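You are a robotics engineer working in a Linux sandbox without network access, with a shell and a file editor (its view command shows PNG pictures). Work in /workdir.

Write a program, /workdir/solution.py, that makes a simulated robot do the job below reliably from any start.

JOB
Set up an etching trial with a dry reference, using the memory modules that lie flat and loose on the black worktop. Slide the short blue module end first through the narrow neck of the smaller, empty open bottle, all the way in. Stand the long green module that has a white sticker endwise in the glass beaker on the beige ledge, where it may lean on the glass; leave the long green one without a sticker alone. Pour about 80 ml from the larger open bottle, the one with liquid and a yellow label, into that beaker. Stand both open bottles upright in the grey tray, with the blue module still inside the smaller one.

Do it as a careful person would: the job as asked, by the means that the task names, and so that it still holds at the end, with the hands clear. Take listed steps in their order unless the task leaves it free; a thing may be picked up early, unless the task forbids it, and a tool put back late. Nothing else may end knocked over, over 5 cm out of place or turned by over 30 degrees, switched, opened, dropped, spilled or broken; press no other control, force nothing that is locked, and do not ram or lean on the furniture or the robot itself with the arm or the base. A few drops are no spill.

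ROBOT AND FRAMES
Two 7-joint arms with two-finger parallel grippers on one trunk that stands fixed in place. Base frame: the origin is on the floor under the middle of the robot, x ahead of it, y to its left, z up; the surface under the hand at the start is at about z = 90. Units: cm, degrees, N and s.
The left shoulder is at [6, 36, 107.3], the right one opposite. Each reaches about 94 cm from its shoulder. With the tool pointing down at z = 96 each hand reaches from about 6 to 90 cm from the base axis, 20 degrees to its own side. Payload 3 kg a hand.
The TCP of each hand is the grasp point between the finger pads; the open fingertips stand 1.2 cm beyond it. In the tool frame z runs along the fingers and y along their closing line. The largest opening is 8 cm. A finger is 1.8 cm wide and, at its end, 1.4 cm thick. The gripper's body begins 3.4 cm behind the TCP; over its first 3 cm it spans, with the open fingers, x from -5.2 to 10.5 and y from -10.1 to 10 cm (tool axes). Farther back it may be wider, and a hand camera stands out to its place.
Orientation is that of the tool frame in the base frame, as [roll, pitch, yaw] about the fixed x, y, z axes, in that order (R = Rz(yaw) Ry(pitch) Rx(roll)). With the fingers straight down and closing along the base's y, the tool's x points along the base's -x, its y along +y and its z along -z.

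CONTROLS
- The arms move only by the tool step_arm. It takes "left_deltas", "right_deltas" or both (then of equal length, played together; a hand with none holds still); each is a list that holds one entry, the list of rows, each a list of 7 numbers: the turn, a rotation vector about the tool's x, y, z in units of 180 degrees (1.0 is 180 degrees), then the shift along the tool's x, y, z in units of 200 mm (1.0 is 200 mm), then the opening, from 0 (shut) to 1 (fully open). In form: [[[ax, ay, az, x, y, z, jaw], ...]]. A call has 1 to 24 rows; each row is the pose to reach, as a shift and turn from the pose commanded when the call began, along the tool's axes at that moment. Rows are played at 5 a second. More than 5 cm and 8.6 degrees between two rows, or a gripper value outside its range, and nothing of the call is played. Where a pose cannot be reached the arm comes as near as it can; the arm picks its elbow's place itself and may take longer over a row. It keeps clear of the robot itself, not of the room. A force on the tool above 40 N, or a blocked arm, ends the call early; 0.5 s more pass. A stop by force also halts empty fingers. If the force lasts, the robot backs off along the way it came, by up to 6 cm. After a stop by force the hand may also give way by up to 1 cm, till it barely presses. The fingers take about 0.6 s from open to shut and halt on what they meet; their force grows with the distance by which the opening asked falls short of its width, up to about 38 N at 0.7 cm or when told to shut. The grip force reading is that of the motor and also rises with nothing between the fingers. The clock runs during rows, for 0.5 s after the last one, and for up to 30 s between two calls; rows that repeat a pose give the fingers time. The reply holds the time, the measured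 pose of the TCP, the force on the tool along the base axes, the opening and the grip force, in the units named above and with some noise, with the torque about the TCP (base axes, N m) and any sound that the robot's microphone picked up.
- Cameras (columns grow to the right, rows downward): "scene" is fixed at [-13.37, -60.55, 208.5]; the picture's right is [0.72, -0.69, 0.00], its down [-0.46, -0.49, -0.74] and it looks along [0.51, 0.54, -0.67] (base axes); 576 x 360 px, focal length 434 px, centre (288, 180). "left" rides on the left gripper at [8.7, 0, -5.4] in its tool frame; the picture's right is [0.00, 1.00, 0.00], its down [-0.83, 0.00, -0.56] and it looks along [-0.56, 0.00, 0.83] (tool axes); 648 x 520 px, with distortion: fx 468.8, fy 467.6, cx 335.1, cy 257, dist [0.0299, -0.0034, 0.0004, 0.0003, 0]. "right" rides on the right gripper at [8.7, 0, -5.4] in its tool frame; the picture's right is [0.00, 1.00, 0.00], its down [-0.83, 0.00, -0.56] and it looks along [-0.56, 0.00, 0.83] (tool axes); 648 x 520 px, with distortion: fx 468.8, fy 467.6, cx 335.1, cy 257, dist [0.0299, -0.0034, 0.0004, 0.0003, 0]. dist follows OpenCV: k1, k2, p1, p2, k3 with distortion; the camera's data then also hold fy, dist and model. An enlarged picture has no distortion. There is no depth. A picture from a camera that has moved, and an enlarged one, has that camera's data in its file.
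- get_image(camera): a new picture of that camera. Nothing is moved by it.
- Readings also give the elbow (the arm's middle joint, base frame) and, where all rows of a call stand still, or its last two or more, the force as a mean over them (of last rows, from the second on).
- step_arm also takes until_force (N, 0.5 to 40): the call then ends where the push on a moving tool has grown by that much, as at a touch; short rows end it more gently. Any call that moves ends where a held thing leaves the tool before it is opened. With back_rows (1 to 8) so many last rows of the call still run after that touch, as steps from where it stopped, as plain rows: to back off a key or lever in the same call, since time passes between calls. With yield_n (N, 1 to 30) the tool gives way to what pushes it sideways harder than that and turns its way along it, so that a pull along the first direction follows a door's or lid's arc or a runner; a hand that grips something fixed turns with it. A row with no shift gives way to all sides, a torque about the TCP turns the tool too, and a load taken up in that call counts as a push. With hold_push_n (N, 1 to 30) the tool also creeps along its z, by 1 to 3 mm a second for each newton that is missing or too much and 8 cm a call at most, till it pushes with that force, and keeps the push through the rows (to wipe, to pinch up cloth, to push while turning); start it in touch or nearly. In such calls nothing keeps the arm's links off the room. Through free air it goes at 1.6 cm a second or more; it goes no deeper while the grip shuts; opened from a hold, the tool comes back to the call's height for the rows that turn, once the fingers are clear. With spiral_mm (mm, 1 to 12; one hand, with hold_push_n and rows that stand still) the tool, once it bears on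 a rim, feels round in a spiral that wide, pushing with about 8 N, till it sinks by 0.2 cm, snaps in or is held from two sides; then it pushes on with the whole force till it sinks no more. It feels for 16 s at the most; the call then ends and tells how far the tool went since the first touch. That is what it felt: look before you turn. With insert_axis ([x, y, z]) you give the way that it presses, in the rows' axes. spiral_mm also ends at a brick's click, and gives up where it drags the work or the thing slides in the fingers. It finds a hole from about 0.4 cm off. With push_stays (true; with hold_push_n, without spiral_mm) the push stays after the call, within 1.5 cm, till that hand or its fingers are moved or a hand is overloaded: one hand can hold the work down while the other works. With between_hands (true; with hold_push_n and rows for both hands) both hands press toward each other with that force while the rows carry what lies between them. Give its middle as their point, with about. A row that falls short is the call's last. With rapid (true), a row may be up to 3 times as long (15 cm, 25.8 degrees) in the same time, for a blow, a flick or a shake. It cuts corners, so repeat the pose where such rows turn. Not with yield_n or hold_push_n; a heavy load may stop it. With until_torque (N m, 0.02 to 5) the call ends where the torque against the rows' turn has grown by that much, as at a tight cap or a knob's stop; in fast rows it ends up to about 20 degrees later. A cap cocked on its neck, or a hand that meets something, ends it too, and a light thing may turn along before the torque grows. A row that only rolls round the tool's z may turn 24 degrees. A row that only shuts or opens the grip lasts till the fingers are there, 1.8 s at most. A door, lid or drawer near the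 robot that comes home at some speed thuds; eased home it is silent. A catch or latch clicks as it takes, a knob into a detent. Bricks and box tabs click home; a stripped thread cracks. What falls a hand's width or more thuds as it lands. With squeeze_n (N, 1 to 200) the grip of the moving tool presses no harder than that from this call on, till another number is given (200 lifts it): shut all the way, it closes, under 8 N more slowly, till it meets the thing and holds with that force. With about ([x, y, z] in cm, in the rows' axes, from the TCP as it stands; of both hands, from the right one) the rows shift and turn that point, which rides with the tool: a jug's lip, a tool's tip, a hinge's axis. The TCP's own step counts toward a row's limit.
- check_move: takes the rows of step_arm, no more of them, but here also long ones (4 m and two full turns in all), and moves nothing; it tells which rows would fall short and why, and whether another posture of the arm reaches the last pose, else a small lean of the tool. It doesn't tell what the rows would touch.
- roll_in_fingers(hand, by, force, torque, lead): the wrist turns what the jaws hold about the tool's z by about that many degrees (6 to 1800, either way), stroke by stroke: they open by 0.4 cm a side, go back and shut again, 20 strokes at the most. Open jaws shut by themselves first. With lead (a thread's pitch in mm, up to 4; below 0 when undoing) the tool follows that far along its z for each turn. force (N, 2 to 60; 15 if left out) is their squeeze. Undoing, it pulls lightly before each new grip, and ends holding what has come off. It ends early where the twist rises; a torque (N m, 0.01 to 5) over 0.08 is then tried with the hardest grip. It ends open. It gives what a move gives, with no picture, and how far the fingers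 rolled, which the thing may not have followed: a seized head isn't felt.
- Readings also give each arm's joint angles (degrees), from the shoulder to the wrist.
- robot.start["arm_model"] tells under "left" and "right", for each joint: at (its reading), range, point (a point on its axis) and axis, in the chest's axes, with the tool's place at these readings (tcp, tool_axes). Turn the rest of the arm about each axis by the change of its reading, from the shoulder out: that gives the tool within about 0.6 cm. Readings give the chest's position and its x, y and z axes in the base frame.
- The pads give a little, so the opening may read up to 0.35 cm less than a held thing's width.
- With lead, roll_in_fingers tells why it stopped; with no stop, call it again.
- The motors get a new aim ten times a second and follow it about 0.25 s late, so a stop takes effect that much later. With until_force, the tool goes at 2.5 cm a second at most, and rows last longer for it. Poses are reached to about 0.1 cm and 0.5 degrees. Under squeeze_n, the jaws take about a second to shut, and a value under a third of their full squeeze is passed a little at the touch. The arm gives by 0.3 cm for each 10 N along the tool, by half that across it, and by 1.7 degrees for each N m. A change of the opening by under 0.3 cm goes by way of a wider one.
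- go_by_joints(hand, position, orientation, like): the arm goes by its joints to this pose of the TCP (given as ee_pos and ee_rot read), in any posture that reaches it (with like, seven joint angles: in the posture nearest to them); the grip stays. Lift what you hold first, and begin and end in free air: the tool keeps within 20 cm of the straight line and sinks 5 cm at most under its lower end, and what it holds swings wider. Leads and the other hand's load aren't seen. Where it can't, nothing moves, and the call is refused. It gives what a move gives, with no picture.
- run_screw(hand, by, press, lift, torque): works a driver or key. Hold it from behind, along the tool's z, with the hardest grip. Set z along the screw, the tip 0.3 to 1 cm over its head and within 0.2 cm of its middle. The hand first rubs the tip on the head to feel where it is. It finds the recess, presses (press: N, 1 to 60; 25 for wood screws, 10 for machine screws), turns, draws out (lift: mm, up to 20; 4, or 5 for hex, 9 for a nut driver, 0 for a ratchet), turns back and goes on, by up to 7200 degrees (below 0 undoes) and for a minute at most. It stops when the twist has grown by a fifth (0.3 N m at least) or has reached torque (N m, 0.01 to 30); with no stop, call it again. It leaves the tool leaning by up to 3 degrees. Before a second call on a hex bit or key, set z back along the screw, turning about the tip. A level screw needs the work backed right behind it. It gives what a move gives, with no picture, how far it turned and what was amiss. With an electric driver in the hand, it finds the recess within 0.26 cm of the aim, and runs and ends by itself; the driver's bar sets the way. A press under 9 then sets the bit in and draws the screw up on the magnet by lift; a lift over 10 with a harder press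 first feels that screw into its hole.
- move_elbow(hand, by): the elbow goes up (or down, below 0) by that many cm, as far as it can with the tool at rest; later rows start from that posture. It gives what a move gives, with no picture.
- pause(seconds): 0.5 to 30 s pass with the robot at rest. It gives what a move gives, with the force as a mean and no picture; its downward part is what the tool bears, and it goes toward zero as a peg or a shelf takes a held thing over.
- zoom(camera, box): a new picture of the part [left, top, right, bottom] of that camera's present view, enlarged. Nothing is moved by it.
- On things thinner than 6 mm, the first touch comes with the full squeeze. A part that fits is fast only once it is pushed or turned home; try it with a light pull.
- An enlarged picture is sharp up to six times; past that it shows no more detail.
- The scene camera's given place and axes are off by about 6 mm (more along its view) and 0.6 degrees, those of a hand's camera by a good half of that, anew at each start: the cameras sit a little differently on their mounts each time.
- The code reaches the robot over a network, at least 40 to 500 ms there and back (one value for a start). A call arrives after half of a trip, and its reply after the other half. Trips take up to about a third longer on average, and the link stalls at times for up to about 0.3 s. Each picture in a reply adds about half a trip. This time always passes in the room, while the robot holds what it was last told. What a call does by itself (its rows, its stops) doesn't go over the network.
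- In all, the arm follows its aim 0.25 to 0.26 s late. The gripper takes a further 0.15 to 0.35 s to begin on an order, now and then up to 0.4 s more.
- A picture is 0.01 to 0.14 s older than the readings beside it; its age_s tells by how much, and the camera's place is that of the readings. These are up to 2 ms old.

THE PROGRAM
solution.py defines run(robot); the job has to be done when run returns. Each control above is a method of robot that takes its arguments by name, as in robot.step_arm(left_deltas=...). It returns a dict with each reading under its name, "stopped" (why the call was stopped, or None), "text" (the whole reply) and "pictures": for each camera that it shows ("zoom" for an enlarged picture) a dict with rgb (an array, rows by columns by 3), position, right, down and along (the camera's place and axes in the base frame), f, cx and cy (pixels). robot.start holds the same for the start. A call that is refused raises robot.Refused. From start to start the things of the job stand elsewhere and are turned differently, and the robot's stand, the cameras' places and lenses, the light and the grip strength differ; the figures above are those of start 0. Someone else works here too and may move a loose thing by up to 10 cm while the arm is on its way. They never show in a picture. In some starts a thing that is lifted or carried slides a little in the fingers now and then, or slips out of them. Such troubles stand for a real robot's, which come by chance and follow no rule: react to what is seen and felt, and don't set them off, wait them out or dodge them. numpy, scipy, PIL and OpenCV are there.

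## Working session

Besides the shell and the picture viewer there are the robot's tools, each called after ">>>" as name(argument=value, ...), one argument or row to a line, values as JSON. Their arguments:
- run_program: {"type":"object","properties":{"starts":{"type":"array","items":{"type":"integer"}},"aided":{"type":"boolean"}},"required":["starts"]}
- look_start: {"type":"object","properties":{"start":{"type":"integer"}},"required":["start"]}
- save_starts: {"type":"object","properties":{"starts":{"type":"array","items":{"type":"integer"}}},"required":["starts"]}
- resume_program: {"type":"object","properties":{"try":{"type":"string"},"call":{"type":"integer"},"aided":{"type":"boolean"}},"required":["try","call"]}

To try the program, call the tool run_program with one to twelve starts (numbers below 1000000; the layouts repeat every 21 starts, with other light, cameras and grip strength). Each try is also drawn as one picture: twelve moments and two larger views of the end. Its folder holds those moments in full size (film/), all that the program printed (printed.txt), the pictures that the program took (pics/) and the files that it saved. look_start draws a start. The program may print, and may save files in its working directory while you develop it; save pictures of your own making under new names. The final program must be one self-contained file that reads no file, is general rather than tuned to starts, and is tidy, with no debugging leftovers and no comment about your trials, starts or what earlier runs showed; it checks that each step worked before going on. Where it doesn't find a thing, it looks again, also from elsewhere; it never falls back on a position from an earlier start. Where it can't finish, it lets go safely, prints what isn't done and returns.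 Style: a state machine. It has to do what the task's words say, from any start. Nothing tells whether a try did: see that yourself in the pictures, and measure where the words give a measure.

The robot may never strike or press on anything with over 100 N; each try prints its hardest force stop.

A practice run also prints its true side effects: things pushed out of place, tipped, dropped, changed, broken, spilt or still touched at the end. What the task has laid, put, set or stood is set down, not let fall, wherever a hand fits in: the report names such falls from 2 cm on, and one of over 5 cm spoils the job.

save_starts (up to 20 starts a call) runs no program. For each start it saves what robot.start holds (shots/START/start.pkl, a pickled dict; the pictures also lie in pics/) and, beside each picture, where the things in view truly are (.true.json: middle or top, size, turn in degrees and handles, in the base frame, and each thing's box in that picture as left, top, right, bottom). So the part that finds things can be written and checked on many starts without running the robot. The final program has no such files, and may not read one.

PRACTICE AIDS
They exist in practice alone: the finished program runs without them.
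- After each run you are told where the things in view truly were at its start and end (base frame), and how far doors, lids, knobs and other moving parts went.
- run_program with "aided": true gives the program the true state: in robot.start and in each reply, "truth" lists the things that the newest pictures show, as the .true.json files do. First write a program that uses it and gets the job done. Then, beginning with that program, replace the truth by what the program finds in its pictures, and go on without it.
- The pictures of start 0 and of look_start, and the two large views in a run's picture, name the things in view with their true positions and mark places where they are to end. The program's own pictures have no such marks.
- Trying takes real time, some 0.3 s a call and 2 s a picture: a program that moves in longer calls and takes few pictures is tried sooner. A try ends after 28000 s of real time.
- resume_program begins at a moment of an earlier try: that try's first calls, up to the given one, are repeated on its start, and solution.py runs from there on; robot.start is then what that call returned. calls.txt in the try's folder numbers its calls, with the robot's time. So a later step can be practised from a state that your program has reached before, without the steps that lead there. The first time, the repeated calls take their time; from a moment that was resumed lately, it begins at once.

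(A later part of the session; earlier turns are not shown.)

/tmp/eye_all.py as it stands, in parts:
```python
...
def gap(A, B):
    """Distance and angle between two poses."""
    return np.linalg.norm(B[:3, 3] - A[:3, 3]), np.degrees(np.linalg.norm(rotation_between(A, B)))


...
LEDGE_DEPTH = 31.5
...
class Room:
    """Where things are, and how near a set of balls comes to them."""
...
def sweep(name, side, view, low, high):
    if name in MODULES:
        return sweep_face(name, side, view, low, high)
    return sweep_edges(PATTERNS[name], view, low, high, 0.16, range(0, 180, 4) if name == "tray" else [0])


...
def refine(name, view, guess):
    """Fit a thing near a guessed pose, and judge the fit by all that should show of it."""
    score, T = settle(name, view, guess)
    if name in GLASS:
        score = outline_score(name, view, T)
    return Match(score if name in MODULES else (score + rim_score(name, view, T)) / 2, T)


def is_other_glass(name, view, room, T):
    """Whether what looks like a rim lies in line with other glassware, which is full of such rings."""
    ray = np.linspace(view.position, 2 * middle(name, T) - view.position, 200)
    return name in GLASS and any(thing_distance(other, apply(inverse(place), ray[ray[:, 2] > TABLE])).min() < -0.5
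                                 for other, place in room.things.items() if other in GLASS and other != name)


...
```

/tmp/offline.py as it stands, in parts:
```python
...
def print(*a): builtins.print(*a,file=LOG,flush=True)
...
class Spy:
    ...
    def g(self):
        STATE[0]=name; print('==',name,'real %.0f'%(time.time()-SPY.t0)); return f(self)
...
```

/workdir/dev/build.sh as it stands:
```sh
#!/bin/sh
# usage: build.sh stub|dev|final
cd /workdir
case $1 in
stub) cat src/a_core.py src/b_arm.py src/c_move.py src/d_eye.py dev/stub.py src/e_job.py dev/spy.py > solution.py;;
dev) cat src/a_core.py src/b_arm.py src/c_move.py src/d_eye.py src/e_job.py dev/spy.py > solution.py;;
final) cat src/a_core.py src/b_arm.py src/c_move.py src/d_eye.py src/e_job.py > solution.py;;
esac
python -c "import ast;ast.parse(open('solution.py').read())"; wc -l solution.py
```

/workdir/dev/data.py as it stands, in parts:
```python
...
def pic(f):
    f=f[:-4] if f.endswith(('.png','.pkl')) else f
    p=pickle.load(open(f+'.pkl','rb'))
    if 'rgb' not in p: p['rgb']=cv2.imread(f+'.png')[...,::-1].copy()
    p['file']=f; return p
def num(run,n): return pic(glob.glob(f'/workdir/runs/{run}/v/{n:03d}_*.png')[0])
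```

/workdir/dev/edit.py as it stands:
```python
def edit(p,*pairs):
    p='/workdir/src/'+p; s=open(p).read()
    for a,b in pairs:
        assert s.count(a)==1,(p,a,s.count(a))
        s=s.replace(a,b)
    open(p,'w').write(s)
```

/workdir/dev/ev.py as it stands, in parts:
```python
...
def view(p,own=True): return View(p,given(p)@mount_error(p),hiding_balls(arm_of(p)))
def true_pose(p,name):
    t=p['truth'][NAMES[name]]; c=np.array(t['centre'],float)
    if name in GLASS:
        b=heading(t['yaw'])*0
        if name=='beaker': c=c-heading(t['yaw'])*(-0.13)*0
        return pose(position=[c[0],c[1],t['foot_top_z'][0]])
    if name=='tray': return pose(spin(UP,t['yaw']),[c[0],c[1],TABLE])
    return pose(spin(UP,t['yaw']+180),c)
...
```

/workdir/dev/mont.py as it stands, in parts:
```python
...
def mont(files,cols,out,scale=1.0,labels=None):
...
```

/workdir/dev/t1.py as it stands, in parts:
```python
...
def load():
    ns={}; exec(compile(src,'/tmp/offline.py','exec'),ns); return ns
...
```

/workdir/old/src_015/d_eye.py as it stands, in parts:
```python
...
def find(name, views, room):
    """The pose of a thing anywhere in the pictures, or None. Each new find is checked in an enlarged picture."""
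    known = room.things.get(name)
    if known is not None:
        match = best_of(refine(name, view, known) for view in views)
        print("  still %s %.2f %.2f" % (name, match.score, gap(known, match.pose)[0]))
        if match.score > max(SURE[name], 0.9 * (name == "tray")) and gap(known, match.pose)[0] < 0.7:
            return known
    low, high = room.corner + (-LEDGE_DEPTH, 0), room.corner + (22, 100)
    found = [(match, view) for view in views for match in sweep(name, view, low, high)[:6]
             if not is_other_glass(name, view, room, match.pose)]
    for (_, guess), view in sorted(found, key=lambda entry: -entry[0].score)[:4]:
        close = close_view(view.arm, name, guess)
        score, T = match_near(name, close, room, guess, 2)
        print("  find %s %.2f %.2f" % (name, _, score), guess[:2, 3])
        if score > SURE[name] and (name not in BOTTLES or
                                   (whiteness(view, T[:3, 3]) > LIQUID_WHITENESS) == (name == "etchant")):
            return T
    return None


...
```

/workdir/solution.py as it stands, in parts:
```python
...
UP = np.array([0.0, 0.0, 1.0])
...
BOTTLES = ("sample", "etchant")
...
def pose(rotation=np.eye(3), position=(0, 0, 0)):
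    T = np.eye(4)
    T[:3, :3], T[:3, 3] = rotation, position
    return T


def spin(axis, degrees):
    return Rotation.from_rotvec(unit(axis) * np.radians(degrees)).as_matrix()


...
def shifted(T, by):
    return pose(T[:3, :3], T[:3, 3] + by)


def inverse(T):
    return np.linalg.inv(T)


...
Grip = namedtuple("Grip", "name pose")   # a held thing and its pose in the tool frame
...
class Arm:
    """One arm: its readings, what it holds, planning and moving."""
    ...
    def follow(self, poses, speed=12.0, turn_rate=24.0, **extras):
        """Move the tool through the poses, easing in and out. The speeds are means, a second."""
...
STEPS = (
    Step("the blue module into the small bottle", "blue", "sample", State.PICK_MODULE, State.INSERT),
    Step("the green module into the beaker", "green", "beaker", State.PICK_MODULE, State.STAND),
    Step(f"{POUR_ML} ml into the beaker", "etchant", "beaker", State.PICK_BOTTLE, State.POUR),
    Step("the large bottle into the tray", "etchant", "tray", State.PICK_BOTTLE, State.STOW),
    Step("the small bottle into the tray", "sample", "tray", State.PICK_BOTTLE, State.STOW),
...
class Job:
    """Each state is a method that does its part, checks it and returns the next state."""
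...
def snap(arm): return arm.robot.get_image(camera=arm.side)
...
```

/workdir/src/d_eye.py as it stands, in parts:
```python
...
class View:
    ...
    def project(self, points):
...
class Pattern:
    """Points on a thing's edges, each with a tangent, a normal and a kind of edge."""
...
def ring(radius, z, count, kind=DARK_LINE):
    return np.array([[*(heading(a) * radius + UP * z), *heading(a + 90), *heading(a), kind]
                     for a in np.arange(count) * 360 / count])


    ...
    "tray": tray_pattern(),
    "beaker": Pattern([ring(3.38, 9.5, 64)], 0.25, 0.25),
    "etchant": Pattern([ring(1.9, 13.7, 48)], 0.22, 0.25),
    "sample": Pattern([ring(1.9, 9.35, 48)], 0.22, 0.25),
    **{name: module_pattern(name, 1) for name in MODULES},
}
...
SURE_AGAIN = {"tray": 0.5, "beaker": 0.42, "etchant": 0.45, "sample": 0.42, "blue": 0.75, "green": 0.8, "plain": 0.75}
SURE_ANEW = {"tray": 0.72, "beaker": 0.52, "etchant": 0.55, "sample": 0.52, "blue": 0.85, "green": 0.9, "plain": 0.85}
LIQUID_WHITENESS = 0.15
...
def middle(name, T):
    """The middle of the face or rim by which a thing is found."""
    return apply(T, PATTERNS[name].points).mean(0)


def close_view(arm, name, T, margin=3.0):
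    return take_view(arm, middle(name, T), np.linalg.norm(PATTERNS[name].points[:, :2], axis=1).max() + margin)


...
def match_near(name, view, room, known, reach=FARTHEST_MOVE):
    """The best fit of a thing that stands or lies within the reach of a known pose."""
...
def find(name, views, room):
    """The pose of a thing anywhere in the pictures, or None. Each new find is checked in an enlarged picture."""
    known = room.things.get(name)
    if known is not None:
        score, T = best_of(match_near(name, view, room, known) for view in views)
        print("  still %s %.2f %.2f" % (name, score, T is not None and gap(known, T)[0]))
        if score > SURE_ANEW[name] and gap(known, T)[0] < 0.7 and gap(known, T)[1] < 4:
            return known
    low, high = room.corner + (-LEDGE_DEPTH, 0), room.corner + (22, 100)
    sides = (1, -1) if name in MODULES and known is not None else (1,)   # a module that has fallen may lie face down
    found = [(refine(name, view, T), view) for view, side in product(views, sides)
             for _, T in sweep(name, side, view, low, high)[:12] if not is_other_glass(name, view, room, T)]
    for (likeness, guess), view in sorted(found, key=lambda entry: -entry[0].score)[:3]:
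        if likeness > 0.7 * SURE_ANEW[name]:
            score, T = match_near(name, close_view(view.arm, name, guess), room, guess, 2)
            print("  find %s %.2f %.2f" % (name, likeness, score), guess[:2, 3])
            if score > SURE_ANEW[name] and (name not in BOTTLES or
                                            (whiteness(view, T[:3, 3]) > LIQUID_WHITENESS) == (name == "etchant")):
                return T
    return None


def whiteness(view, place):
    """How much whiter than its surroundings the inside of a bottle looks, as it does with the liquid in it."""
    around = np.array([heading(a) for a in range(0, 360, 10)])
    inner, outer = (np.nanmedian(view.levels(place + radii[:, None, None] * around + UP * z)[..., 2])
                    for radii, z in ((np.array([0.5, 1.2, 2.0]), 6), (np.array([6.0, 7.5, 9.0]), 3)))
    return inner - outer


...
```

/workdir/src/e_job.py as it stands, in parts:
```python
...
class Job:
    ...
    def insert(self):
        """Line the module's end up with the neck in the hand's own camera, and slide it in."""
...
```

```bash
cd /workdir; cat dev/state.py dev/t1.py dev/stub.py; head -42 runs/024_start239/log.txt | cut -c1-170; grep -A14 "== pick_bottle" runs/023_start239/log.txt | head -40 | cut -c1-170
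```

```text
"""Restore a Job from a logged picture, on the kinematic fake."""
import sys,pickle,glob; sys.path.insert(0,'/workdir/dev')
import numpy as np
from t1 import load
from fake import Fake
def job_at(run,n,q=None):
    p=pickle.load(open(glob.glob(f'/workdir/runs/{run}/v/{n:03d}_*.pkl')[0],'rb'))
    ns=load(); f=Fake(ns,int(run.split('start')[1])%21)
    spy=ns['SPY']=ns['Spy'](f); job=ns['JOB']=ns['Job'](spy)
    f.q={h:np.array(v,float) for h,v in {**p['q'],**(q or {})}.items()}
    job.room.corner=p['corner']; job.room.things=dict(p['things']); job.oriented=True
    job.todo=list(ns['STEPS'][5-p['left']:])
    for a in job.arms:
        g=p['grips'][a.side]; a.grip=g and ns['Grip'](*g); a.lens=True
        if g: f.open[a.side]=p['opening'] if p['side']==a.side else 3; a.asked_opening=0; a.held_opening=f.open[a.side]
        a.read(f.reply())
    ns['find']=lambda name,views,room: room.things.get(name)
    ns['find_near']=lambda name,view,room: room.things[name]
    return ns,job
import sys,time,io,contextlib; sys.path.insert(0,'/workdir/dev')
from fake import Fake
import numpy as np
src=''.join(open('/workdir/'+f).read() for f in 'src/a_core.py src/b_arm.py src/c_move.py src/d_eye.py dev/stub.py src/e_job.py dev/spy.py'.split())
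open('/tmp/offline.py','w').write(src)
def load():
    ns={}; exec(compile(src,'/tmp/offline.py','exec'),ns); return ns
def one(n,verbose=False,edit=None):
    ns=load(); out=[]; full=[]
    def pr(*a):
        l=' '.join(str(x) for x in a); full.append(l)
        if l.startswith('=='):
            if a[1] not in('survey','orient','check'): out.append('|'+a[1][:2])
        elif 'POSTURE' in l: pass
        elif not l.startswith(' ') and not l.startswith('Done') and not l.startswith('At '): out.append('<'+l[-200:]+'>')
    ns['print']=pr
    claim=ns['Arm'].claim
    def cl(self,plan):
        if len(plan.option.poses)>1 and (self.grip or sys._getframe(1).f_code.co_name=='start_on') and not (self.grip and self.grip.name in ns['MODULES'] and sys._getframe(1).f_code.co_name!='start_on'):
            T=plan.option.poses[-1 if ns['STATE'][0]!='pour' else 0]; c=self.clearance(plan.postures,self.balls(),['sample','beaker','etchant']).min()
            h=(plan.poses[0]@self.grip.pose)[2,3]-90 if self.grip and self.grip.name in ns['GLASS'] else None
            out.append('%s c%.1f y%d p%d%s%s s%d'%(self.side[0],plan.cost,ns['bearing'](T[:3,2] if T[2,2]>-.99 else T[:3,0]),np.degrees(np.arcsin(-T[2,2].clip(-1,1))).round(),' tw%d'%plan.option.note[1] if ns['STATE'][0]=='pour' else '',' h%.0f'%h if h else '',self.chain.slack(plan.postures).min()))
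        claim(self,plan)
    ns['Arm'].claim=cl
    f=Fake(ns,n)
    if edit: edit(f)
    ns['run'](f)
    print(n,' '.join(out),'go',sum('go_b' in l for l in full))
    if verbose: print('\n'.join(full))
    return ns
if __name__=='__main__':
    for n in sys.argv[1:]:
        if n!='v': one(int(n),'v' in sys.argv)


NAMES=dict(blue='laptop memory module',green='memory module',sample='sample bottle',etchant='etchant bottle',beaker='lab beaker',tray='laptop tray',plain='plain')
class SView: pass
def take_view(arm,*a):
    v=SView(); v.position=(arm.T@CAMERA_MOUNT)[:3,3]; v.arm=arm; return v
def calibrate(arm): arm.lens=True
def true_pose(name):
    if name=='plain': return pose(spin(UP,-99),[*(find_corner(0)+(10.1,42.2)),90.1])
    t=SPY.truth[NAMES[name]]; c=np.array(t['centre'],float)
    if name in GLASS: return pose(position=[c[0],c[1],t['foot_top_z'][0]])
    if name=='tray': return pose(spin(UP,t['yaw']),[c[0],c[1],TABLE])
    return pose(spin(UP,t['yaw']),c)
def find_corner(views): return np.array(SPY.truth['column stand']['centre'][:2])-[98.9,21.9]+[63.2,-43.5]
def find(name,views,room): return true_pose(name)
def find_near(name,view,room): return true_pose(name)
def follow_module(name,view,expected,pivots,slides):
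    if name=='green' and not view.arm.grip:
        up=expected[:3,3]-foot_of(name,expected); R=pose(spin(np.cross(UP,up),8)); A=pose(position=pivots[-1])
        return shifted(A@R@inverse(A)@expected,-UP*0.55)
    return expected
def find_neck(name,view,room): return true_pose(name)
== orient real 0
  1 get_image left
  2 get_image right
  3 get_image left
  4 get_image right
== survey real 12
  5 go_b r  t 4.0  [42.3, -9.74, 136.32] F [-0.7, -0.1, -0.2] open 7.99 q [32, -18, 6, 96, -6, 97, -9] dev 0 
  6 go_b r  t 6.4  [41.4, -12.96, 137.83] F [-0.7, -0.6, 0.0] open 7.99 q [37, -28, 3, 107, -15, 86, -73] dev 0 
  7 go_b r  t 8.8  [40.34, -15.8, 138.69] F [1.1, 0.5, 1.1] open 7.99 q [43, -40, -2, 119, -24, 75, -137] dev 0 
  8 go_b l  t 11.0  [48.61, 28.09, 132.66] F [0.3, 0.2, 0.7] open 8.01 q [4, 7, 4, 69, 6, 137, 11] dev 7 
  9 get_image right
  10 get_image left
  11 zoom left
  find tray 0.89 0.93 [36.    9.45]
  12 zoom left
  find beaker 0.74 0.87 [37.94 37.61]
  13 zoom right
  find etchant 0.47 0.25 [49.96 -1.73]
  14 zoom left
  find etchant 0.46 0.45 [49.73  9.47]
  15 zoom right
  find etchant 0.39 0.45 [ 45.06 -18.99]
  16 zoom right
  find sample 0.76 0.96 [ 44.8  -19.12]
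  17 go_b r  t 27.7  [39.66, -45.4, 157.26] F [-0.6, -0.4, -0.3] open 7.99 q [7, -41, -8, 96, -16, 78, -111] dev 1 
  18 go_b r  t 29.5  [32.89, -68.23, 127.21] F [0.0, 0.1, 0.1] open 7.99 q [-12, -28, -28, 113, -13, 92, -83] dev 1 
  19 go_b l  t 31.8  [48.78, 17.12, 129.74] F [0.1, -0.6, -0.4] open 8.01 q [11, 10, 14, 70, 1, 132, -24] dev 1 
  20 go_b l  t 33.5  [48.46, 7.99, 129.32] F [1.9, 0.4, -0.2] open 8.01 q [16, 8, 22, 74, -6, 117, -56] dev 1 
  21 get_image left
  22 zoom left
  find etchant 0.47 0.52 [51.52  3.  ]
  23 zoom left
  find etchant 0.39 0.52 [51.76  3.04]
  24 go_b l  t 38.5  [50.48, 37.93, 130.5] F [0.1, 0.1, -0.5] open 8.01 q [9, -10, -5, 94, -12, 108, -87] dev 2 
  25 go_b l  t 40.2  [32.98, 68.03, 127.26] F [-1.3, 0.0, -0.2] open 8.01 q [1, -32, -36, 113, -18, 94, -122] dev 0 
  26 go_b r  t 42.8  [36.57, -49.87, 125.83] F [0.3, -0.2, 1.1] open 7.99 q [11, -44, -22, 127, -15, 94, -123] dev 0 
  27 go_b r  t 44.5  [35.23, -21.73, 128.97] F [-0.6, 0.1, -0.3] open 7.99 q [31, -29, 0, 113, -8, 111, -130] dev 2 
  28 go_b r  t 46.1  [50.09, -22.84, 129.65] F [0.7, 0.6, 0.3] open 7.99 q [50, -24, -24, 110, -14, 84, -153] dev 1 
  29 get_image right
  30 zoom right
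  find etchant 0.42 0.40 [53.35 -4.87]
  31 go_b r  t 50.0  [24.86, -20.03, 134.03] F [0.5, 0.4, 0.0] open 7.99 q [64, -38, -2, 113, -22, 124, -157] dev 0 
== pick_bottle real 567
  101 go_b l  t 215.3  [40.54, 54.43, 128.9] F [-0.1, 0.3, -0.3] open 4.57 q [-5, -12, -15, 97, -11, 120, -29] dev 1 
  102 go_b l  t 217.3  [32.99, 68.21, 127.25] F [-1.0, 0.1, -0.1] open 4.57 q [1, -32, -36, 113, -18, 94, -78] dev 1 
  103 go_b r  t 219.4  [34.77, -38.91, 119.24] F [0.6, 0.9, -0.4] open 4.63 q [20, -46, -19, 137, -9, 96, -102] dev 1 
  104 go_b r  t 222.1  [33.07, -68.13, 127.3] F [-0.2, 0.0, -0.4] open 4.63 q [-12, -28, -28, 113, -13, 92, -83] dev 0 
  105 go_b l  t 252.9  [40.83, 49.69, 118.91] F [-0.5, 0.1, 0.8] open 4.57 q [-2, -19, -3, 122, -27, 104, -55] dev 0 
  106 go_b l  t 254.7  [39.03, 35.55, 109.69] F [1.0, 0.3, 0.3] open 4.57 q [-4, -6, 28, 131, -36, 114, -33] dev 1 
  107 step l  t 255.8  [39.08, 35.7, 108.62] F [-0.4, 0.1, -0.1] open 7.94 q [-4, -5, 28, 132, -36, 112, -32]  
  108 get_image left
  near etchant 0.82 [-0.1   0.   -0.06]
  109 step l  t 258.2  [38.0, 37.25, 106.7] F [0.5, 0.4, -0.4] open 7.94 q [-5, -6, 27, 136, -36, 109, -31]  
  110 get_image left
  near etchant 0.95 [ 0.02  0.   -0.06]
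  111 step l {'until_force': 4} t 263.8  [38.0, 37.36, 96.86] F [0.0, -0.2, 0.9] open 7.94 q [-5, 6, 26, 139, -38, 100, -20]  
  112 step l  t 265.6  [38.0, 37.36, 96.86] F [0.2, -0.2, 0.2] open 7.06 q [-5, 6, 26, 139, -38, 100, -20]  
--
== pick_bottle real 1987
  169 go_b l  t 544.4  [44.98, 53.29, 128.52] F [-0.4, 0.6, 0.0] open 7.99 q [-6, -5, -14, 90, -5, 120, -30] dev 6 
  170 go_b l  t 546.5  [33.0, 68.18, 127.28] F [0.0, -0.7, 0.3] open 7.99 q [1, -32, -36, 113, -18, 94, -77] dev 1 
  171 go_b r  t 549.4  [38.99, -42.98, 151.02] F [-0.1, -0.1, 0.9] open 4.63 q [5, -40, -6, 98, -11, 90, -98] dev 1 
  172 go_b r  t 550.9  [33.02, -68.06, 127.26] F [0.0, -1.1, 0.5] open 4.63 q [-12, -28, -28, 113, -12, 92, -83] dev 0 
  173 go_b l  t 559.2  [60.95, 28.29, 123.37] F [-0.8, 1.3, 0.7] open 7.99 q [18, -2, -4, 98, -16, 83, -66] dev 1 
  174 go_b l  t 561.8  [43.87, -20.63, 107.34] F [0.6, 0.2, 0.6] open 7.99 q [33, 26, 30, 85, -13, 72, -56] dev 0 
  175 step l  t 563.9  [43.88, -20.86, 104.49] F [0.0, -0.4, 1.0] open 7.99 q [33, 28, 29, 87, -14, 69, -56]  
  176 get_image left
  near sample 0.82 [ 0.05 -0.03  0.  ]
  177 step l  t 566.3  [44.74, -18.9, 102.18] F [0.0, 0.7, -1.5] open 7.99 q [31, 27, 29, 93, -14, 64, -57]  
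  178 get_image left
  near sample 0.79 [0.01 0.03 0.  ]
  179 step l {'until_force': 4} t 569.6  [44.93, -19.08, 98.39] F [0.2, -0.3, 0.0] open 7.99 q [31, 30, 28, 94, -16, 61, -56]  
  180 step l  t 571.5  [44.91, -19.12, 98.41] F [-0.5, -0.1, 0.8] open 4.04 q [31, 30, 28, 94, -16, 61, -56]  
```

```bash
cd /workdir; python - <<'E'
import sys; sys.path.insert(0,'dev')
from ev import *
mont([f for n in (9,10,12,13,14,21) for f in glob.glob(f'runs/024_start239/v/{n:03d}*.png')],3,'viz/g.png',0.9,[9,10,12,13,14,21])
E
head -24 runs/023_start239/log.txt | cut -c1-150; ls dev; grep -E "find|^==" runs/024_start239/log.txt | sed -n 14,50p
```

```text
== orient real 0
  1 get_image left
  2 get_image right
  3 get_image left
  4 get_image right
== survey real 12
  5 go_b r  t 3.9  [42.31, -9.69, 136.36] F [-0.6, -0.1, -0.3] open 7.99 q [32, -18, 6, 95, -6, 97, -8] dev 0 
  6 go_b r  t 6.3  [41.47, -12.95, 137.88] F [-0.8, -0.6, 0.1] open 7.99 q [38, -28, 2, 107, -16, 86, -73] dev 0 
  7 go_b r  t 8.7  [40.38, -15.78, 138.72] F [1.1, 0.5, 0.9] open 7.99 q [44, -39, -2, 118, -24, 75, -137] dev 1 
  8 go_b l  t 10.9  [48.66, 28.07, 132.7] F [0.4, 0.2, 0.8] open 8.01 q [4, 7, 4, 69, 6, 138, 11] dev 7 
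  9 get_image right
  10 get_image left
  11 zoom left
  find tray 0.89 0.94 [36.    9.47]
  12 zoom right
  find beaker 0.74 0.84 [51.58  2.5 ]
  13 zoom left
  find etchant 0.86 0.96 [37.73 37.92]
  14 zoom right
  find sample 0.78 0.96 [ 44.81 -19.16]
  15 zoom right
  find blue 0.94 1.00 [63.52 -0.8 ]
== pick_module real 84
  16 go_b l  t 29.7  [43.67, 50.37, 127.46] F [0.4, -0.3, -0.6] open 8.01 q [3, -11, -20, 98, -4, 116, -32] dev 1 
all.sh
base.py
build.sh
data.py
e1.py
e2.py
e3.py
edit.py
ev.py
fake.py
flip.py
held.py
hold.py
k1.py
k2.py
k3.py
kin.py
kin2.py
lev2.py
level.py
mont.py
ortho.py
set.py
spy.py
state.py
stub.py
sum.sh
t1.py
tab.py
x1.py
x2.py
x3.py
x4.py
x5.py
x6.py
x7.py
x_common.py
== pick_bottle real 165
== recover real 169
== survey real 169
== pick_bottle real 197
== recover real 219
== survey real 219
== pick_bottle real 241
== recover real 260
== survey real 260
== pick_bottle real 283
== recover real 301
== survey real 301
== pick_bottle real 325
== recover real 343
== survey real 343
== pick_bottle real 368
== recover real 388
== give_up real 388
```

View /workdir/viz/g.png

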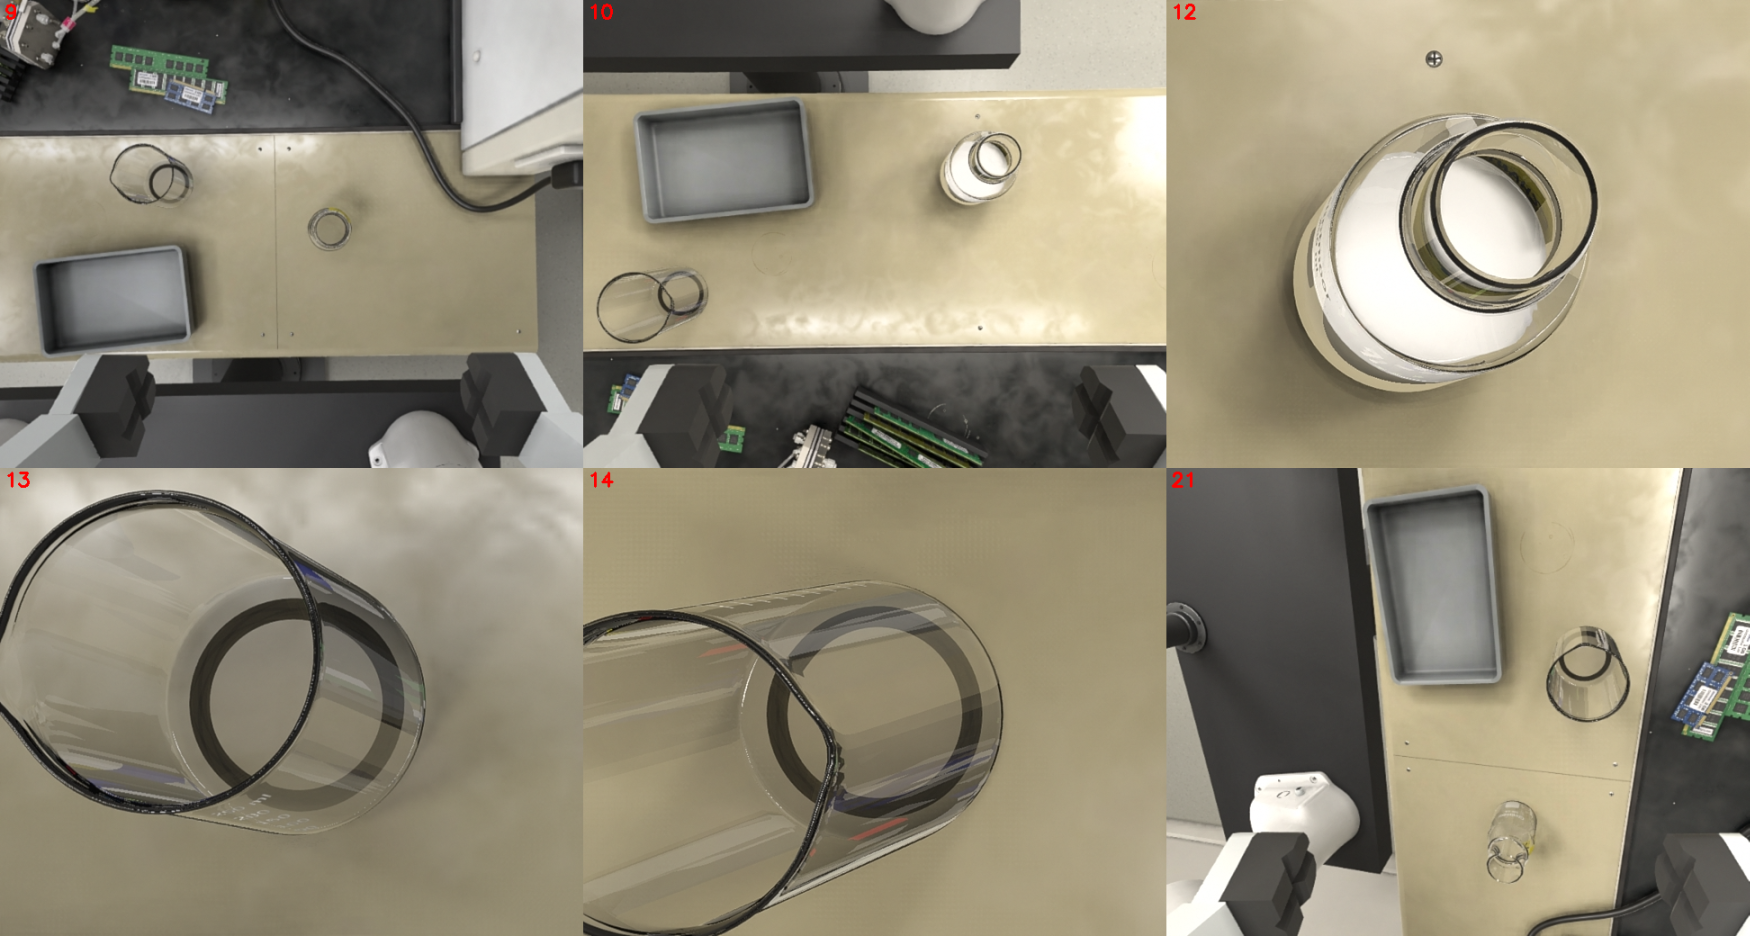

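```bash
cd /workdir; grep -E "find|^== survey|still" runs/024_start239/log.txt | head -22; python - <<'E'
import glob,re,collections
d=collections.defaultdict(list)
for f in glob.glob('runs/0[12]*/log.txt'):
    if int(f[5:8])<18: continue
    for l in open(f):
        m=re.match(r'  find (\w+) (\S+) (\S+)',l)
        if m: d[m[1]].append((float(m[3]),float(m[2]),f[5:17]))
for k,v in d.items():
    v.sort(); print(k,len(v),v[:12])
E
cat dev/e3.py | head -60
```

```text
== survey real 12
  find tray 0.89 0.93 [36.    9.45]
  find beaker 0.74 0.87 [37.94 37.61]
  find etchant 0.47 0.25 [49.96 -1.73]
  find etchant 0.46 0.45 [49.73  9.47]
  find etchant 0.39 0.45 [ 45.06 -18.99]
  find sample 0.76 0.96 [ 44.8  -19.12]
  find etchant 0.47 0.52 [51.52  3.  ]
  find etchant 0.39 0.52 [51.76  3.04]
  find etchant 0.42 0.40 [53.35 -4.87]
  find etchant 0.43 0.42 [52.84 12.11]
  find etchant 0.64 0.79 [37.62 37.94]
== survey real 169
  still tray 0.89 0.03
  still beaker 0.74 0.02
  still etchant 0.87 0.15
  still sample 0.80 0.09
== survey real 219
  still tray 0.88 0.02
  still beaker 0.73 0.02
  still etchant 0.87 0.14
  still sample 0.77 0.10
tray 58 [(0.49, 0.5, '018_start118'), (0.54, 0.64, '018_start118'), (0.58, 0.6, '018_start112'), (0.59, 0.56, '018_start118'), (0.59, 0.57, '018_start118'), (0.62, 0.56, '018_start118'), (0.62, 0.59, '018_start118'), (0.62, 0.65, '018_start118'), (0.62, 0.65, '018_start118'), (0.63, 0.58, '018_start118'), (0.63, 0.59, '018_start118'), (0.63, 0.64, '018_start112')]
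beaker 57 [(0.15, 0.38, '018_start118'), (0.2, 0.48, '018_start118'), (0.25, 0.34, '018_start118'), (0.31, 0.34, '018_start108'), (0.31, 0.39, '018_start118'), (0.37, 0.35, '018_start108'), (0.37, 0.36, '018_start108'), (0.38, 0.52, '018_start118'), (0.39, 0.38, '018_start108'), (0.8, 0.72, '023_start249'), (0.8, 0.73, '023_start246'), (0.8, 0.75, '023_start251')]
etchant 61 [(0.21, 0.43, '018_start118'), (0.25, 0.47, '024_start239'), (0.4, 0.42, '024_start239'), (0.42, 0.43, '024_start239'), (0.45, 0.39, '024_start239'), (0.45, 0.46, '024_start239'), (0.52, 0.39, '024_start239'), (0.52, 0.47, '024_start239'), (0.79, 0.64, '024_start239'), (0.79, 0.72, '024_start251'), (0.79, 0.79, '022_start211'), (0.83, 0.79, '023_start251')]
sample 47 [(0.18, 0.42, '018_start118'), (0.51, 0.61, '018_start112'), (0.64, 0.64, '018_start112'), (0.74, 0.54, '022_start217'), (0.84, 0.68, '023_start237'), (0.84, 0.84, '018_start125'), (0.86, 0.79, '022_start213'), (0.86, 0.8, '018_start108'), (0.86, 0.85, '024_start125'), (0.88, 0.76, '024_start125'), (0.89, 0.72, '022_start217'), (0.89, 0.84, '022_start224')]
blue 35 [(0.93, 0.89, '018_start112'), (0.94, 0.91, '023_start251'), (0.97, 0.91, '018_start108'), (0.97, 0.97, '022_start214'), (0.99, 0.89, '023_start243'), (0.99, 0.9, '022_start223'), (0.99, 0.9, '023_start241'), (0.99, 0.92, '020_start123'), (0.99, 0.92, '022_start217'), (0.99, 0.94, '022_start214'), (0.99, 0.95, '018_start106'), (0.99, 0.95, '018_start125')]
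green 32 [(0.84, 0.8, '022_start217'), (0.89, 0.93, '018_start112'), (0.9, 0.91, '023_start241'), (0.91, 0.91, '023_start243'), (0.93, 0.91, '018_start112'), (0.93, 0.91, '023_start249'), (0.95, 0.96, '023_start226'), (0.95, 0.97, '022_start213'), (0.95, 0.97, '022_start219'), (0.95, 0.98, '022_start211'), (0.96, 0.93, '022_start223'), (0.96, 0.94, '022_start217')]
plain 14 [(0.88, 0.98, '023_start226'), (0.93, 0.98, '022_start214'), (0.97, 0.97, '023_start214'), (0.98, 1.0, '022_start224'), (0.98, 1.0, '023_start231'), (0.99, 1.0, '021_start113'), (1.0, 1.0, '018_start105'), (1.0, 1.0, '018_start115'), (1.0, 1.0, '018_start122'), (1.0, 1.0, '021_start122'), (1.0, 1.0, '022_start227'), (1.0, 1.0, '023_start236')]
def run(robot):
    b=Bot(robot); C={h:Chain(robot.start,h) for h in('left','right')}
    rng=np.random.default_rng(1); log=[]
    b.move('left',pose(b.T('left')[:3,:3],[35,55,128]))
    h='right'; c=C[h]
    def rnd():
        while 1:
            R=Rot.from_rotvec(rng.normal(0,.55,3)).as_matrix()@frame([0,0,-1],[-1,0,0])
            T=pose(R,rng.uniform([35,-30,122],[55,0,130])); Q=c.solutions(T,margin=15)
            if len(Q):
                B=c.balls(Q); ok=((B[:,10:,2]-c.radius[10:]).min(1)>110)&~((B[...,0]+c.radius>52)&(B[...,1]-c.radius<-40)).any(1)&(np.abs(Q[:,0])<80)&(B[...,1].max(1)<20)&(B[...,2].max(1)<155)
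                if ok.sum()>5: return T,Q[ok]
    for i in range(10):
        T,Q=rnd(); q=Q[rng.integers(len(Q))]; q0=b.last[h+'_joint angles']; t0=b.last['clock']
        print('like',q.round(1))
        try: r=b.goto(h,T,q)
        except robot.Refused as e: print('REFUSED',e); continue
        if i==0: print(r['text'])
        log.append(('go',q0,q,r[h+'_joint angles'],r['clock']-t0))
        for k in range(3):
            q0=b.last[h+'_joint angles']; T0=b.T(h)
            T1=T0 if k==0 else pose(Rot.from_rotvec(rng.normal(0,.25,3)).as_matrix()@T[:3,:3],T[:3,3]+rng.normal(0,[4,5,1]))
            r=b.move(h,T1); log.append(('step',q0,T1,r[h+'_joint angles']))
    rows=[[0,0,0,0,0,-.2*k,1] for k in range(1,20)]
    print(robot.check_move(right_deltas=[rows]))
    print(robot.check_move(right_deltas=[rows[:1]]))
    pickle.dump(log,open('log.pkl','wb'))
```

```bash
cd /workdir; python - <<'E'
import glob,re,collections,numpy as np
d=collections.defaultdict(list)
for f in glob.glob('runs/0[12]*/log.txt'):
    if int(f[5:8])<22: continue
    for l in open(f):
        m=re.match(r'  (still|near) (\w+) (\S+)',l)
        if m: d[m[1],m[2]].append(float(m[3]))
for k,v in sorted(d.items()): print(k,len(v),np.sort(v)[:8],np.percentile(v,[10,50]))
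E
cat > /tmp/t2.py <<'E'
import sys; sys.path.insert(0,'dev')
from ev import *
for run in sorted(glob.glob('runs/02[234]*')+glob.glob('runs/018*')):
    fs=[f for f in sorted(glob.glob(run+'/v/*survey_[lr].pkl'))][:2]; P=[pic(f) for f in fs]; views=[view(p) for p in P]
    room=Room(); room.corner=P[0]['corner']; low, high = room.corner + (-LEDGE_DEPTH, 0), room.corner + (22, 100); line=run[5:]
    for name in ('etchant','beaker','sample'):
        tp=true_pose(P[1],name)
        found=sorted(((refine(name, v, T)) for v in views for _, T in sweep(name, 1, v, low, high)[:12] if not is_other_glass(name, v, room, T)),key=lambda m:-m.score)
        line+=' | %s true %.2f false %.2f'%(name[:4],max([m.score for m in found if gap(m.pose,tp)[0]<1.5],default=0),max([m.score for m in found if gap(m.pose,tp)[0]>=1.5],default=0))
        room.things[name]=tp
    print(line)
E
OMP_NUM_THREADS=1 timeout 550 python -u /tmp/t2.py
```

```text
('near', 'beaker') 205 [0.5  0.59 0.6  0.66 0.66 0.66 0.67 0.68] [0.7  0.79]
('near', 'blue') 46 [0.9  0.92 0.92 0.92 0.93 0.93 0.93 0.93] [0.93 0.96]
('near', 'etchant') 73 [0.69 0.76 0.77 0.77 0.78 0.79 0.79 0.8 ] [0.802 0.89 ]
('near', 'green') 44 [0.87 0.89 0.9  0.9  0.91 0.91 0.91 0.91] [0.91 0.93]
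('near', 'neck') 76 [0.3  0.36 0.4  0.4  0.41 0.41 0.43 0.47] [0.47  0.645]
('near', 'sample') 68 [0.71 0.71 0.71 0.73 0.74 0.74 0.76 0.78] [0.774 0.83 ]
('near', 'tray') 153 [0.33 0.43 0.47 0.53 0.53 0.54 0.56 0.57] [0.592 0.88 ]
('still', 'beaker') 99 [0.64 0.65 0.65 0.67 0.68 0.69 0.69 0.7 ] [0.7  0.76]
('still', 'blue') 1 [0.58] [0.58 0.58]
('still', 'etchant') 95 [0.56 0.63 0.63 0.64 0.7  0.71 0.71 0.72] [0.72 0.8 ]
('still', 'green') 1 [0.97] [0.97 0.97]
('still', 'plain') 1 [0.97] [0.97 0.97]
('still', 'sample') 100 [0.56 0.57 0.59 0.59 0.63 0.64 0.64 0.64] [0.649 0.78 ]
('still', 'tray') 105 [0.72 0.76 0.78 0.85 0.85 0.85 0.85 0.86] [0.86 0.92]
018_start105 | etch true 0.69 false 0.44 | beak true 0.75 false 0.42 | samp true 0.75 false 0.28
018_start106 | etch true 0.73 false 0.40 | beak true 0.84 false 0.33 | samp true 0.86 false 0.32
018_start108 | etch true 0.70 false 0.49 | beak true 0.87 false 0.26 | samp true 0.80 false 0.29
018_start112 | etch true 0.66 false 0.48 | beak true 0.81 false 0.34 | samp true 0.84 false 0.24
018_start115 | etch true 0.69 false 0.57 | beak true 0.72 false 0.27 | samp true 0.78 false 0.26
018_start118 | etch true 0.79 false 0.52 | beak true 0.78 false 0.31 | samp true 0.85 false 0.26
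018_start122 | etch true 0.64 false 0.45 | beak true 0.67 false 0.44 | samp true 0.59 false 0.29
018_start125 | etch true 0.85 false 0.38 | beak true 0.76 false 0.36 | samp true 0.84 false 0.24
022_start211 | etch true 0.81 false 0.44 | beak true 0.80 false 0.31 | samp true 0.84 false 0.27
022_start213 | etch true 0.65 false 0.48 | beak true 0.86 false 0.31 | samp true 0.79 false 0.19
022_start214 | etch true 0.78 false 0.44 | beak true 0.80 false 0.38 | samp true 0.87 false 0.39
022_start217 | etch true 0.59 false 0.40 | beak true 0.83 false 0.37 | samp true 0.82 false 0.19
022_start219 | etch true 0.74 false 0.42 | beak true 0.82 false 0.38 | samp true 0.83 false 0.25
022_start221 | etch true 0.73 false 0.43 | beak true 0.80 false 0.30 | samp true 0.85 false 0.51
022_start223 | etch true 0.69 false 0.50 | beak true 0.78 false 0.23 | samp true 0.80 false 0.27
022_start224 | etch true 0.85 false 0.50 | beak true 0.79 false 0.40 | samp true 0.84 false 0.31
022_start226 | etch true 0.61 false 0.42 | beak true 0.82 false 0.35 | samp true 0.84 false 0.38
022_start227 | etch true 0.78 false 0.49 | beak true 0.74 false 0.44 | samp true 0.76 false 0.26
023_start214 | etch true 0.77 false 0.44 | beak true 0.81 false 0.39 | samp true 0.87 false 0.43
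023_start226 | etch true 0.59 false 0.41 | beak true 0.83 false 0.32 | samp true 0.84 false 0.37
023_start231 | etch true 0.71 false 0.48 | beak true 0.73 false 0.25 | samp true 0.73 false 0.37
023_start233 | etch true 0.80 false 0.55 | beak true 0.83 false 0.43 | samp true 0.88 false 0.24
023_start236 | etch true 0.82 false 0.50 | beak true 0.84 false 0.43 | samp true 0.81 false 0.21
023_start237 | etch true 0.76 false 0.56 | beak true 0.82 false 0.27 | samp true 0.68 false 0.35
023_start239 | etch true 0.86 false 0.46 | beak true 0.74 false 0.30 | samp true 0.78 false 0.24
023_start241 | etch true 0.76 false 0.58 | beak true 0.76 false 0.31 | samp true 0.78 false 0.31
023_start243 | etch true 0.75 false 0.48 | beak true 0.78 false 0.32 | samp true 0.68 false 0.21
023_start246 | etch true 0.56 false 0.48 | beak true 0.82 false 0.26 | samp true 0.85 false 0.28
023_start249 | etch true 0.80 false 0.46 | beak true 0.71 false 0.42 | samp true 0.85 false 0.27
023_start251 | etch true 0.79 false 0.42 | beak true 0.75 false 0.34 | samp true 0.86 false 0.19
024_start125 | etch true 0.85 false 0.39 | beak true 0.78 false 0.36 | samp true 0.85 false 0.23
024_start231 | etch true 0.72 false 0.45 | beak true 0.74 false 0.34 | samp true 0.74 false 0.34
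024_start239 | etch true 0.87 false 0.47 | beak true 0.74 false 0.31 | samp true 0.76 false 0.24
024_start251 | etch true 0.80 false 0.49 | beak true 0.75 false 0.28 | samp true 0.84 false 0.18
```

```bash
cd /workdir; python - <<'E'
import sys; sys.path.insert(0,'dev')
from edit import edit
edit('d_eye.py',
('''    "beaker": Pattern([ring(3.38, 9.5, 64)], 0.25, 0.25),
    "etchant": Pattern([ring(1.9, 13.7, 48)], 0.22, 0.25),
''','''    "etchant": Pattern([ring(1.9, 13.7, 48)], 0.22, 0.25),
    "beaker": Pattern([ring(3.38, 9.5, 64)], 0.25, 0.25),
'''),
('''"beaker": 0.52, "etchant": 0.55, "sample": 0.52, "blue": 0.85''','''"beaker": 0.56, "etchant": 0.62, "sample": 0.55, "blue": 0.85'''),
('''            score, T = match_near(name, close_view(view.arm, name, guess), room, guess, 2)
''','''            close = close_view(view.arm, name, guess)
            score, T = match_near(name, close, room, guess, 2)
'''),
('''            if score > SURE_ANEW[name] and (name not in BOTTLES or
                                            (whiteness(view, T[:3, 3]) > LIQUID_WHITENESS) == (name == "etchant")):
                return T
    return None
''','''            if score > SURE_ANEW[name] and not is_lookalike(name, view, close, room, T):
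                return T
    return None


def is_lookalike(name, view, close, room, T):
    """The two bottles have like necks, and from above the large one's body is like the beaker."""
    if name == "beaker":
        return match_near("etchant", close, room, T, 1).score > SURE_ANEW["etchant"]
    return name in BOTTLES and (whiteness(view, T[:3, 3]) > LIQUID_WHITENESS) != (name == "etchant")
'''))
E
cat > /tmp/t3.py <<'E'
import sys; sys.path.insert(0,'dev')
from ev import *
out=[]
for f in sorted(glob.glob('runs/02[234]*/v/*z.pkl')):
    p=pickle.load(open(f,'rb'))
    if p['state'] not in('survey','check','pour','stand'): continue
    if p['state'] in('pour','stand') and hash(f)%4: continue
    p=pic(f); v=view(p)
    try: T=true_pose(p,'beaker')
    except KeyError: continue
    if np.abs(v.project(middle('beaker',T))-np.array(v.rgb.shape[1::-1])/2).max()>60: continue
    r=Room(); out.append((round(match_near('etchant',v,r,T,1).score,2),f[5:]))
out.sort(); print(len(out),out[-10:])
p=num('024_start239',12); v=view(p); print(match_near('etchant',v,Room(),pose(position=(37.94,37.61,90)),1).score)
E
OMP_NUM_THREADS=1 timeout 550 python -u /tmp/t3.py
cat > dev/hold2.py <<'E'

# ---- experiment: own-camera pictures of the standing bottle from offset grasps
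_init=Job.__init__
def _i(self,robot):
    _init(self,robot); self.todo=list(STEPS[2:]); self.room.things['green']=pose(position=(200,200,90))
Job.__init__=_i
def _take(self,name,width):
    T0=self.T; B=self.room.things[name]; g=Grip(name,inverse(T0)@B); STATE[0]='offset'
    c=B[:3,3]+UP*7
    for swing,h in ((0,0),(0,.7),(0,1.4),(0,2.1),(0,2.8),(9,2.1),(9,1),(9,0),(18,0),(18,1),(18,2.1),(-8,2.1),(-8,1),(-8,0.2)):
        R=pose(spin(T0[:3,1],-swing)); T=shifted(pose(position=c)@R@pose(position=-c)@T0,UP*h)
        try: self.follow([T],speed=3,until_force=3)
        except Trouble as e: print(e); continue
        self.grip=g; snap(self); self.grip=None
    raise Exception('end')
Arm.take=_take
E
dev/build.sh dev; cat dev/hold2.py >> solution.py
```

```text
73 [(np.float64(0.45), '024_start125/v/129_check_lz.pkl'), (np.float64(0.45), '024_start231/v/078_survey_rz.pkl'), (np.float64(0.46), '022_start219/v/138_pour_rz.pkl'), (np.float64(0.46), '022_start221/v/010_survey_lz.pkl'), (np.float64(0.48), '024_start239/v/023_survey_lz.pkl'), (np.float64(0.49), '024_start239/v/022_survey_lz.pkl'), (np.float64(0.5), '023_start237/v/012_survey_lz.pkl'), (np.float64(0.52), '022_start227/v/012_survey_lz.pkl'), (np.float64(0.54), '022_start217/v/011_survey_lz.pkl'), (np.float64(0.56), '023_start233/v/010_survey_lz.pkl')]
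0.9595601047788347
1799 solution.py
```

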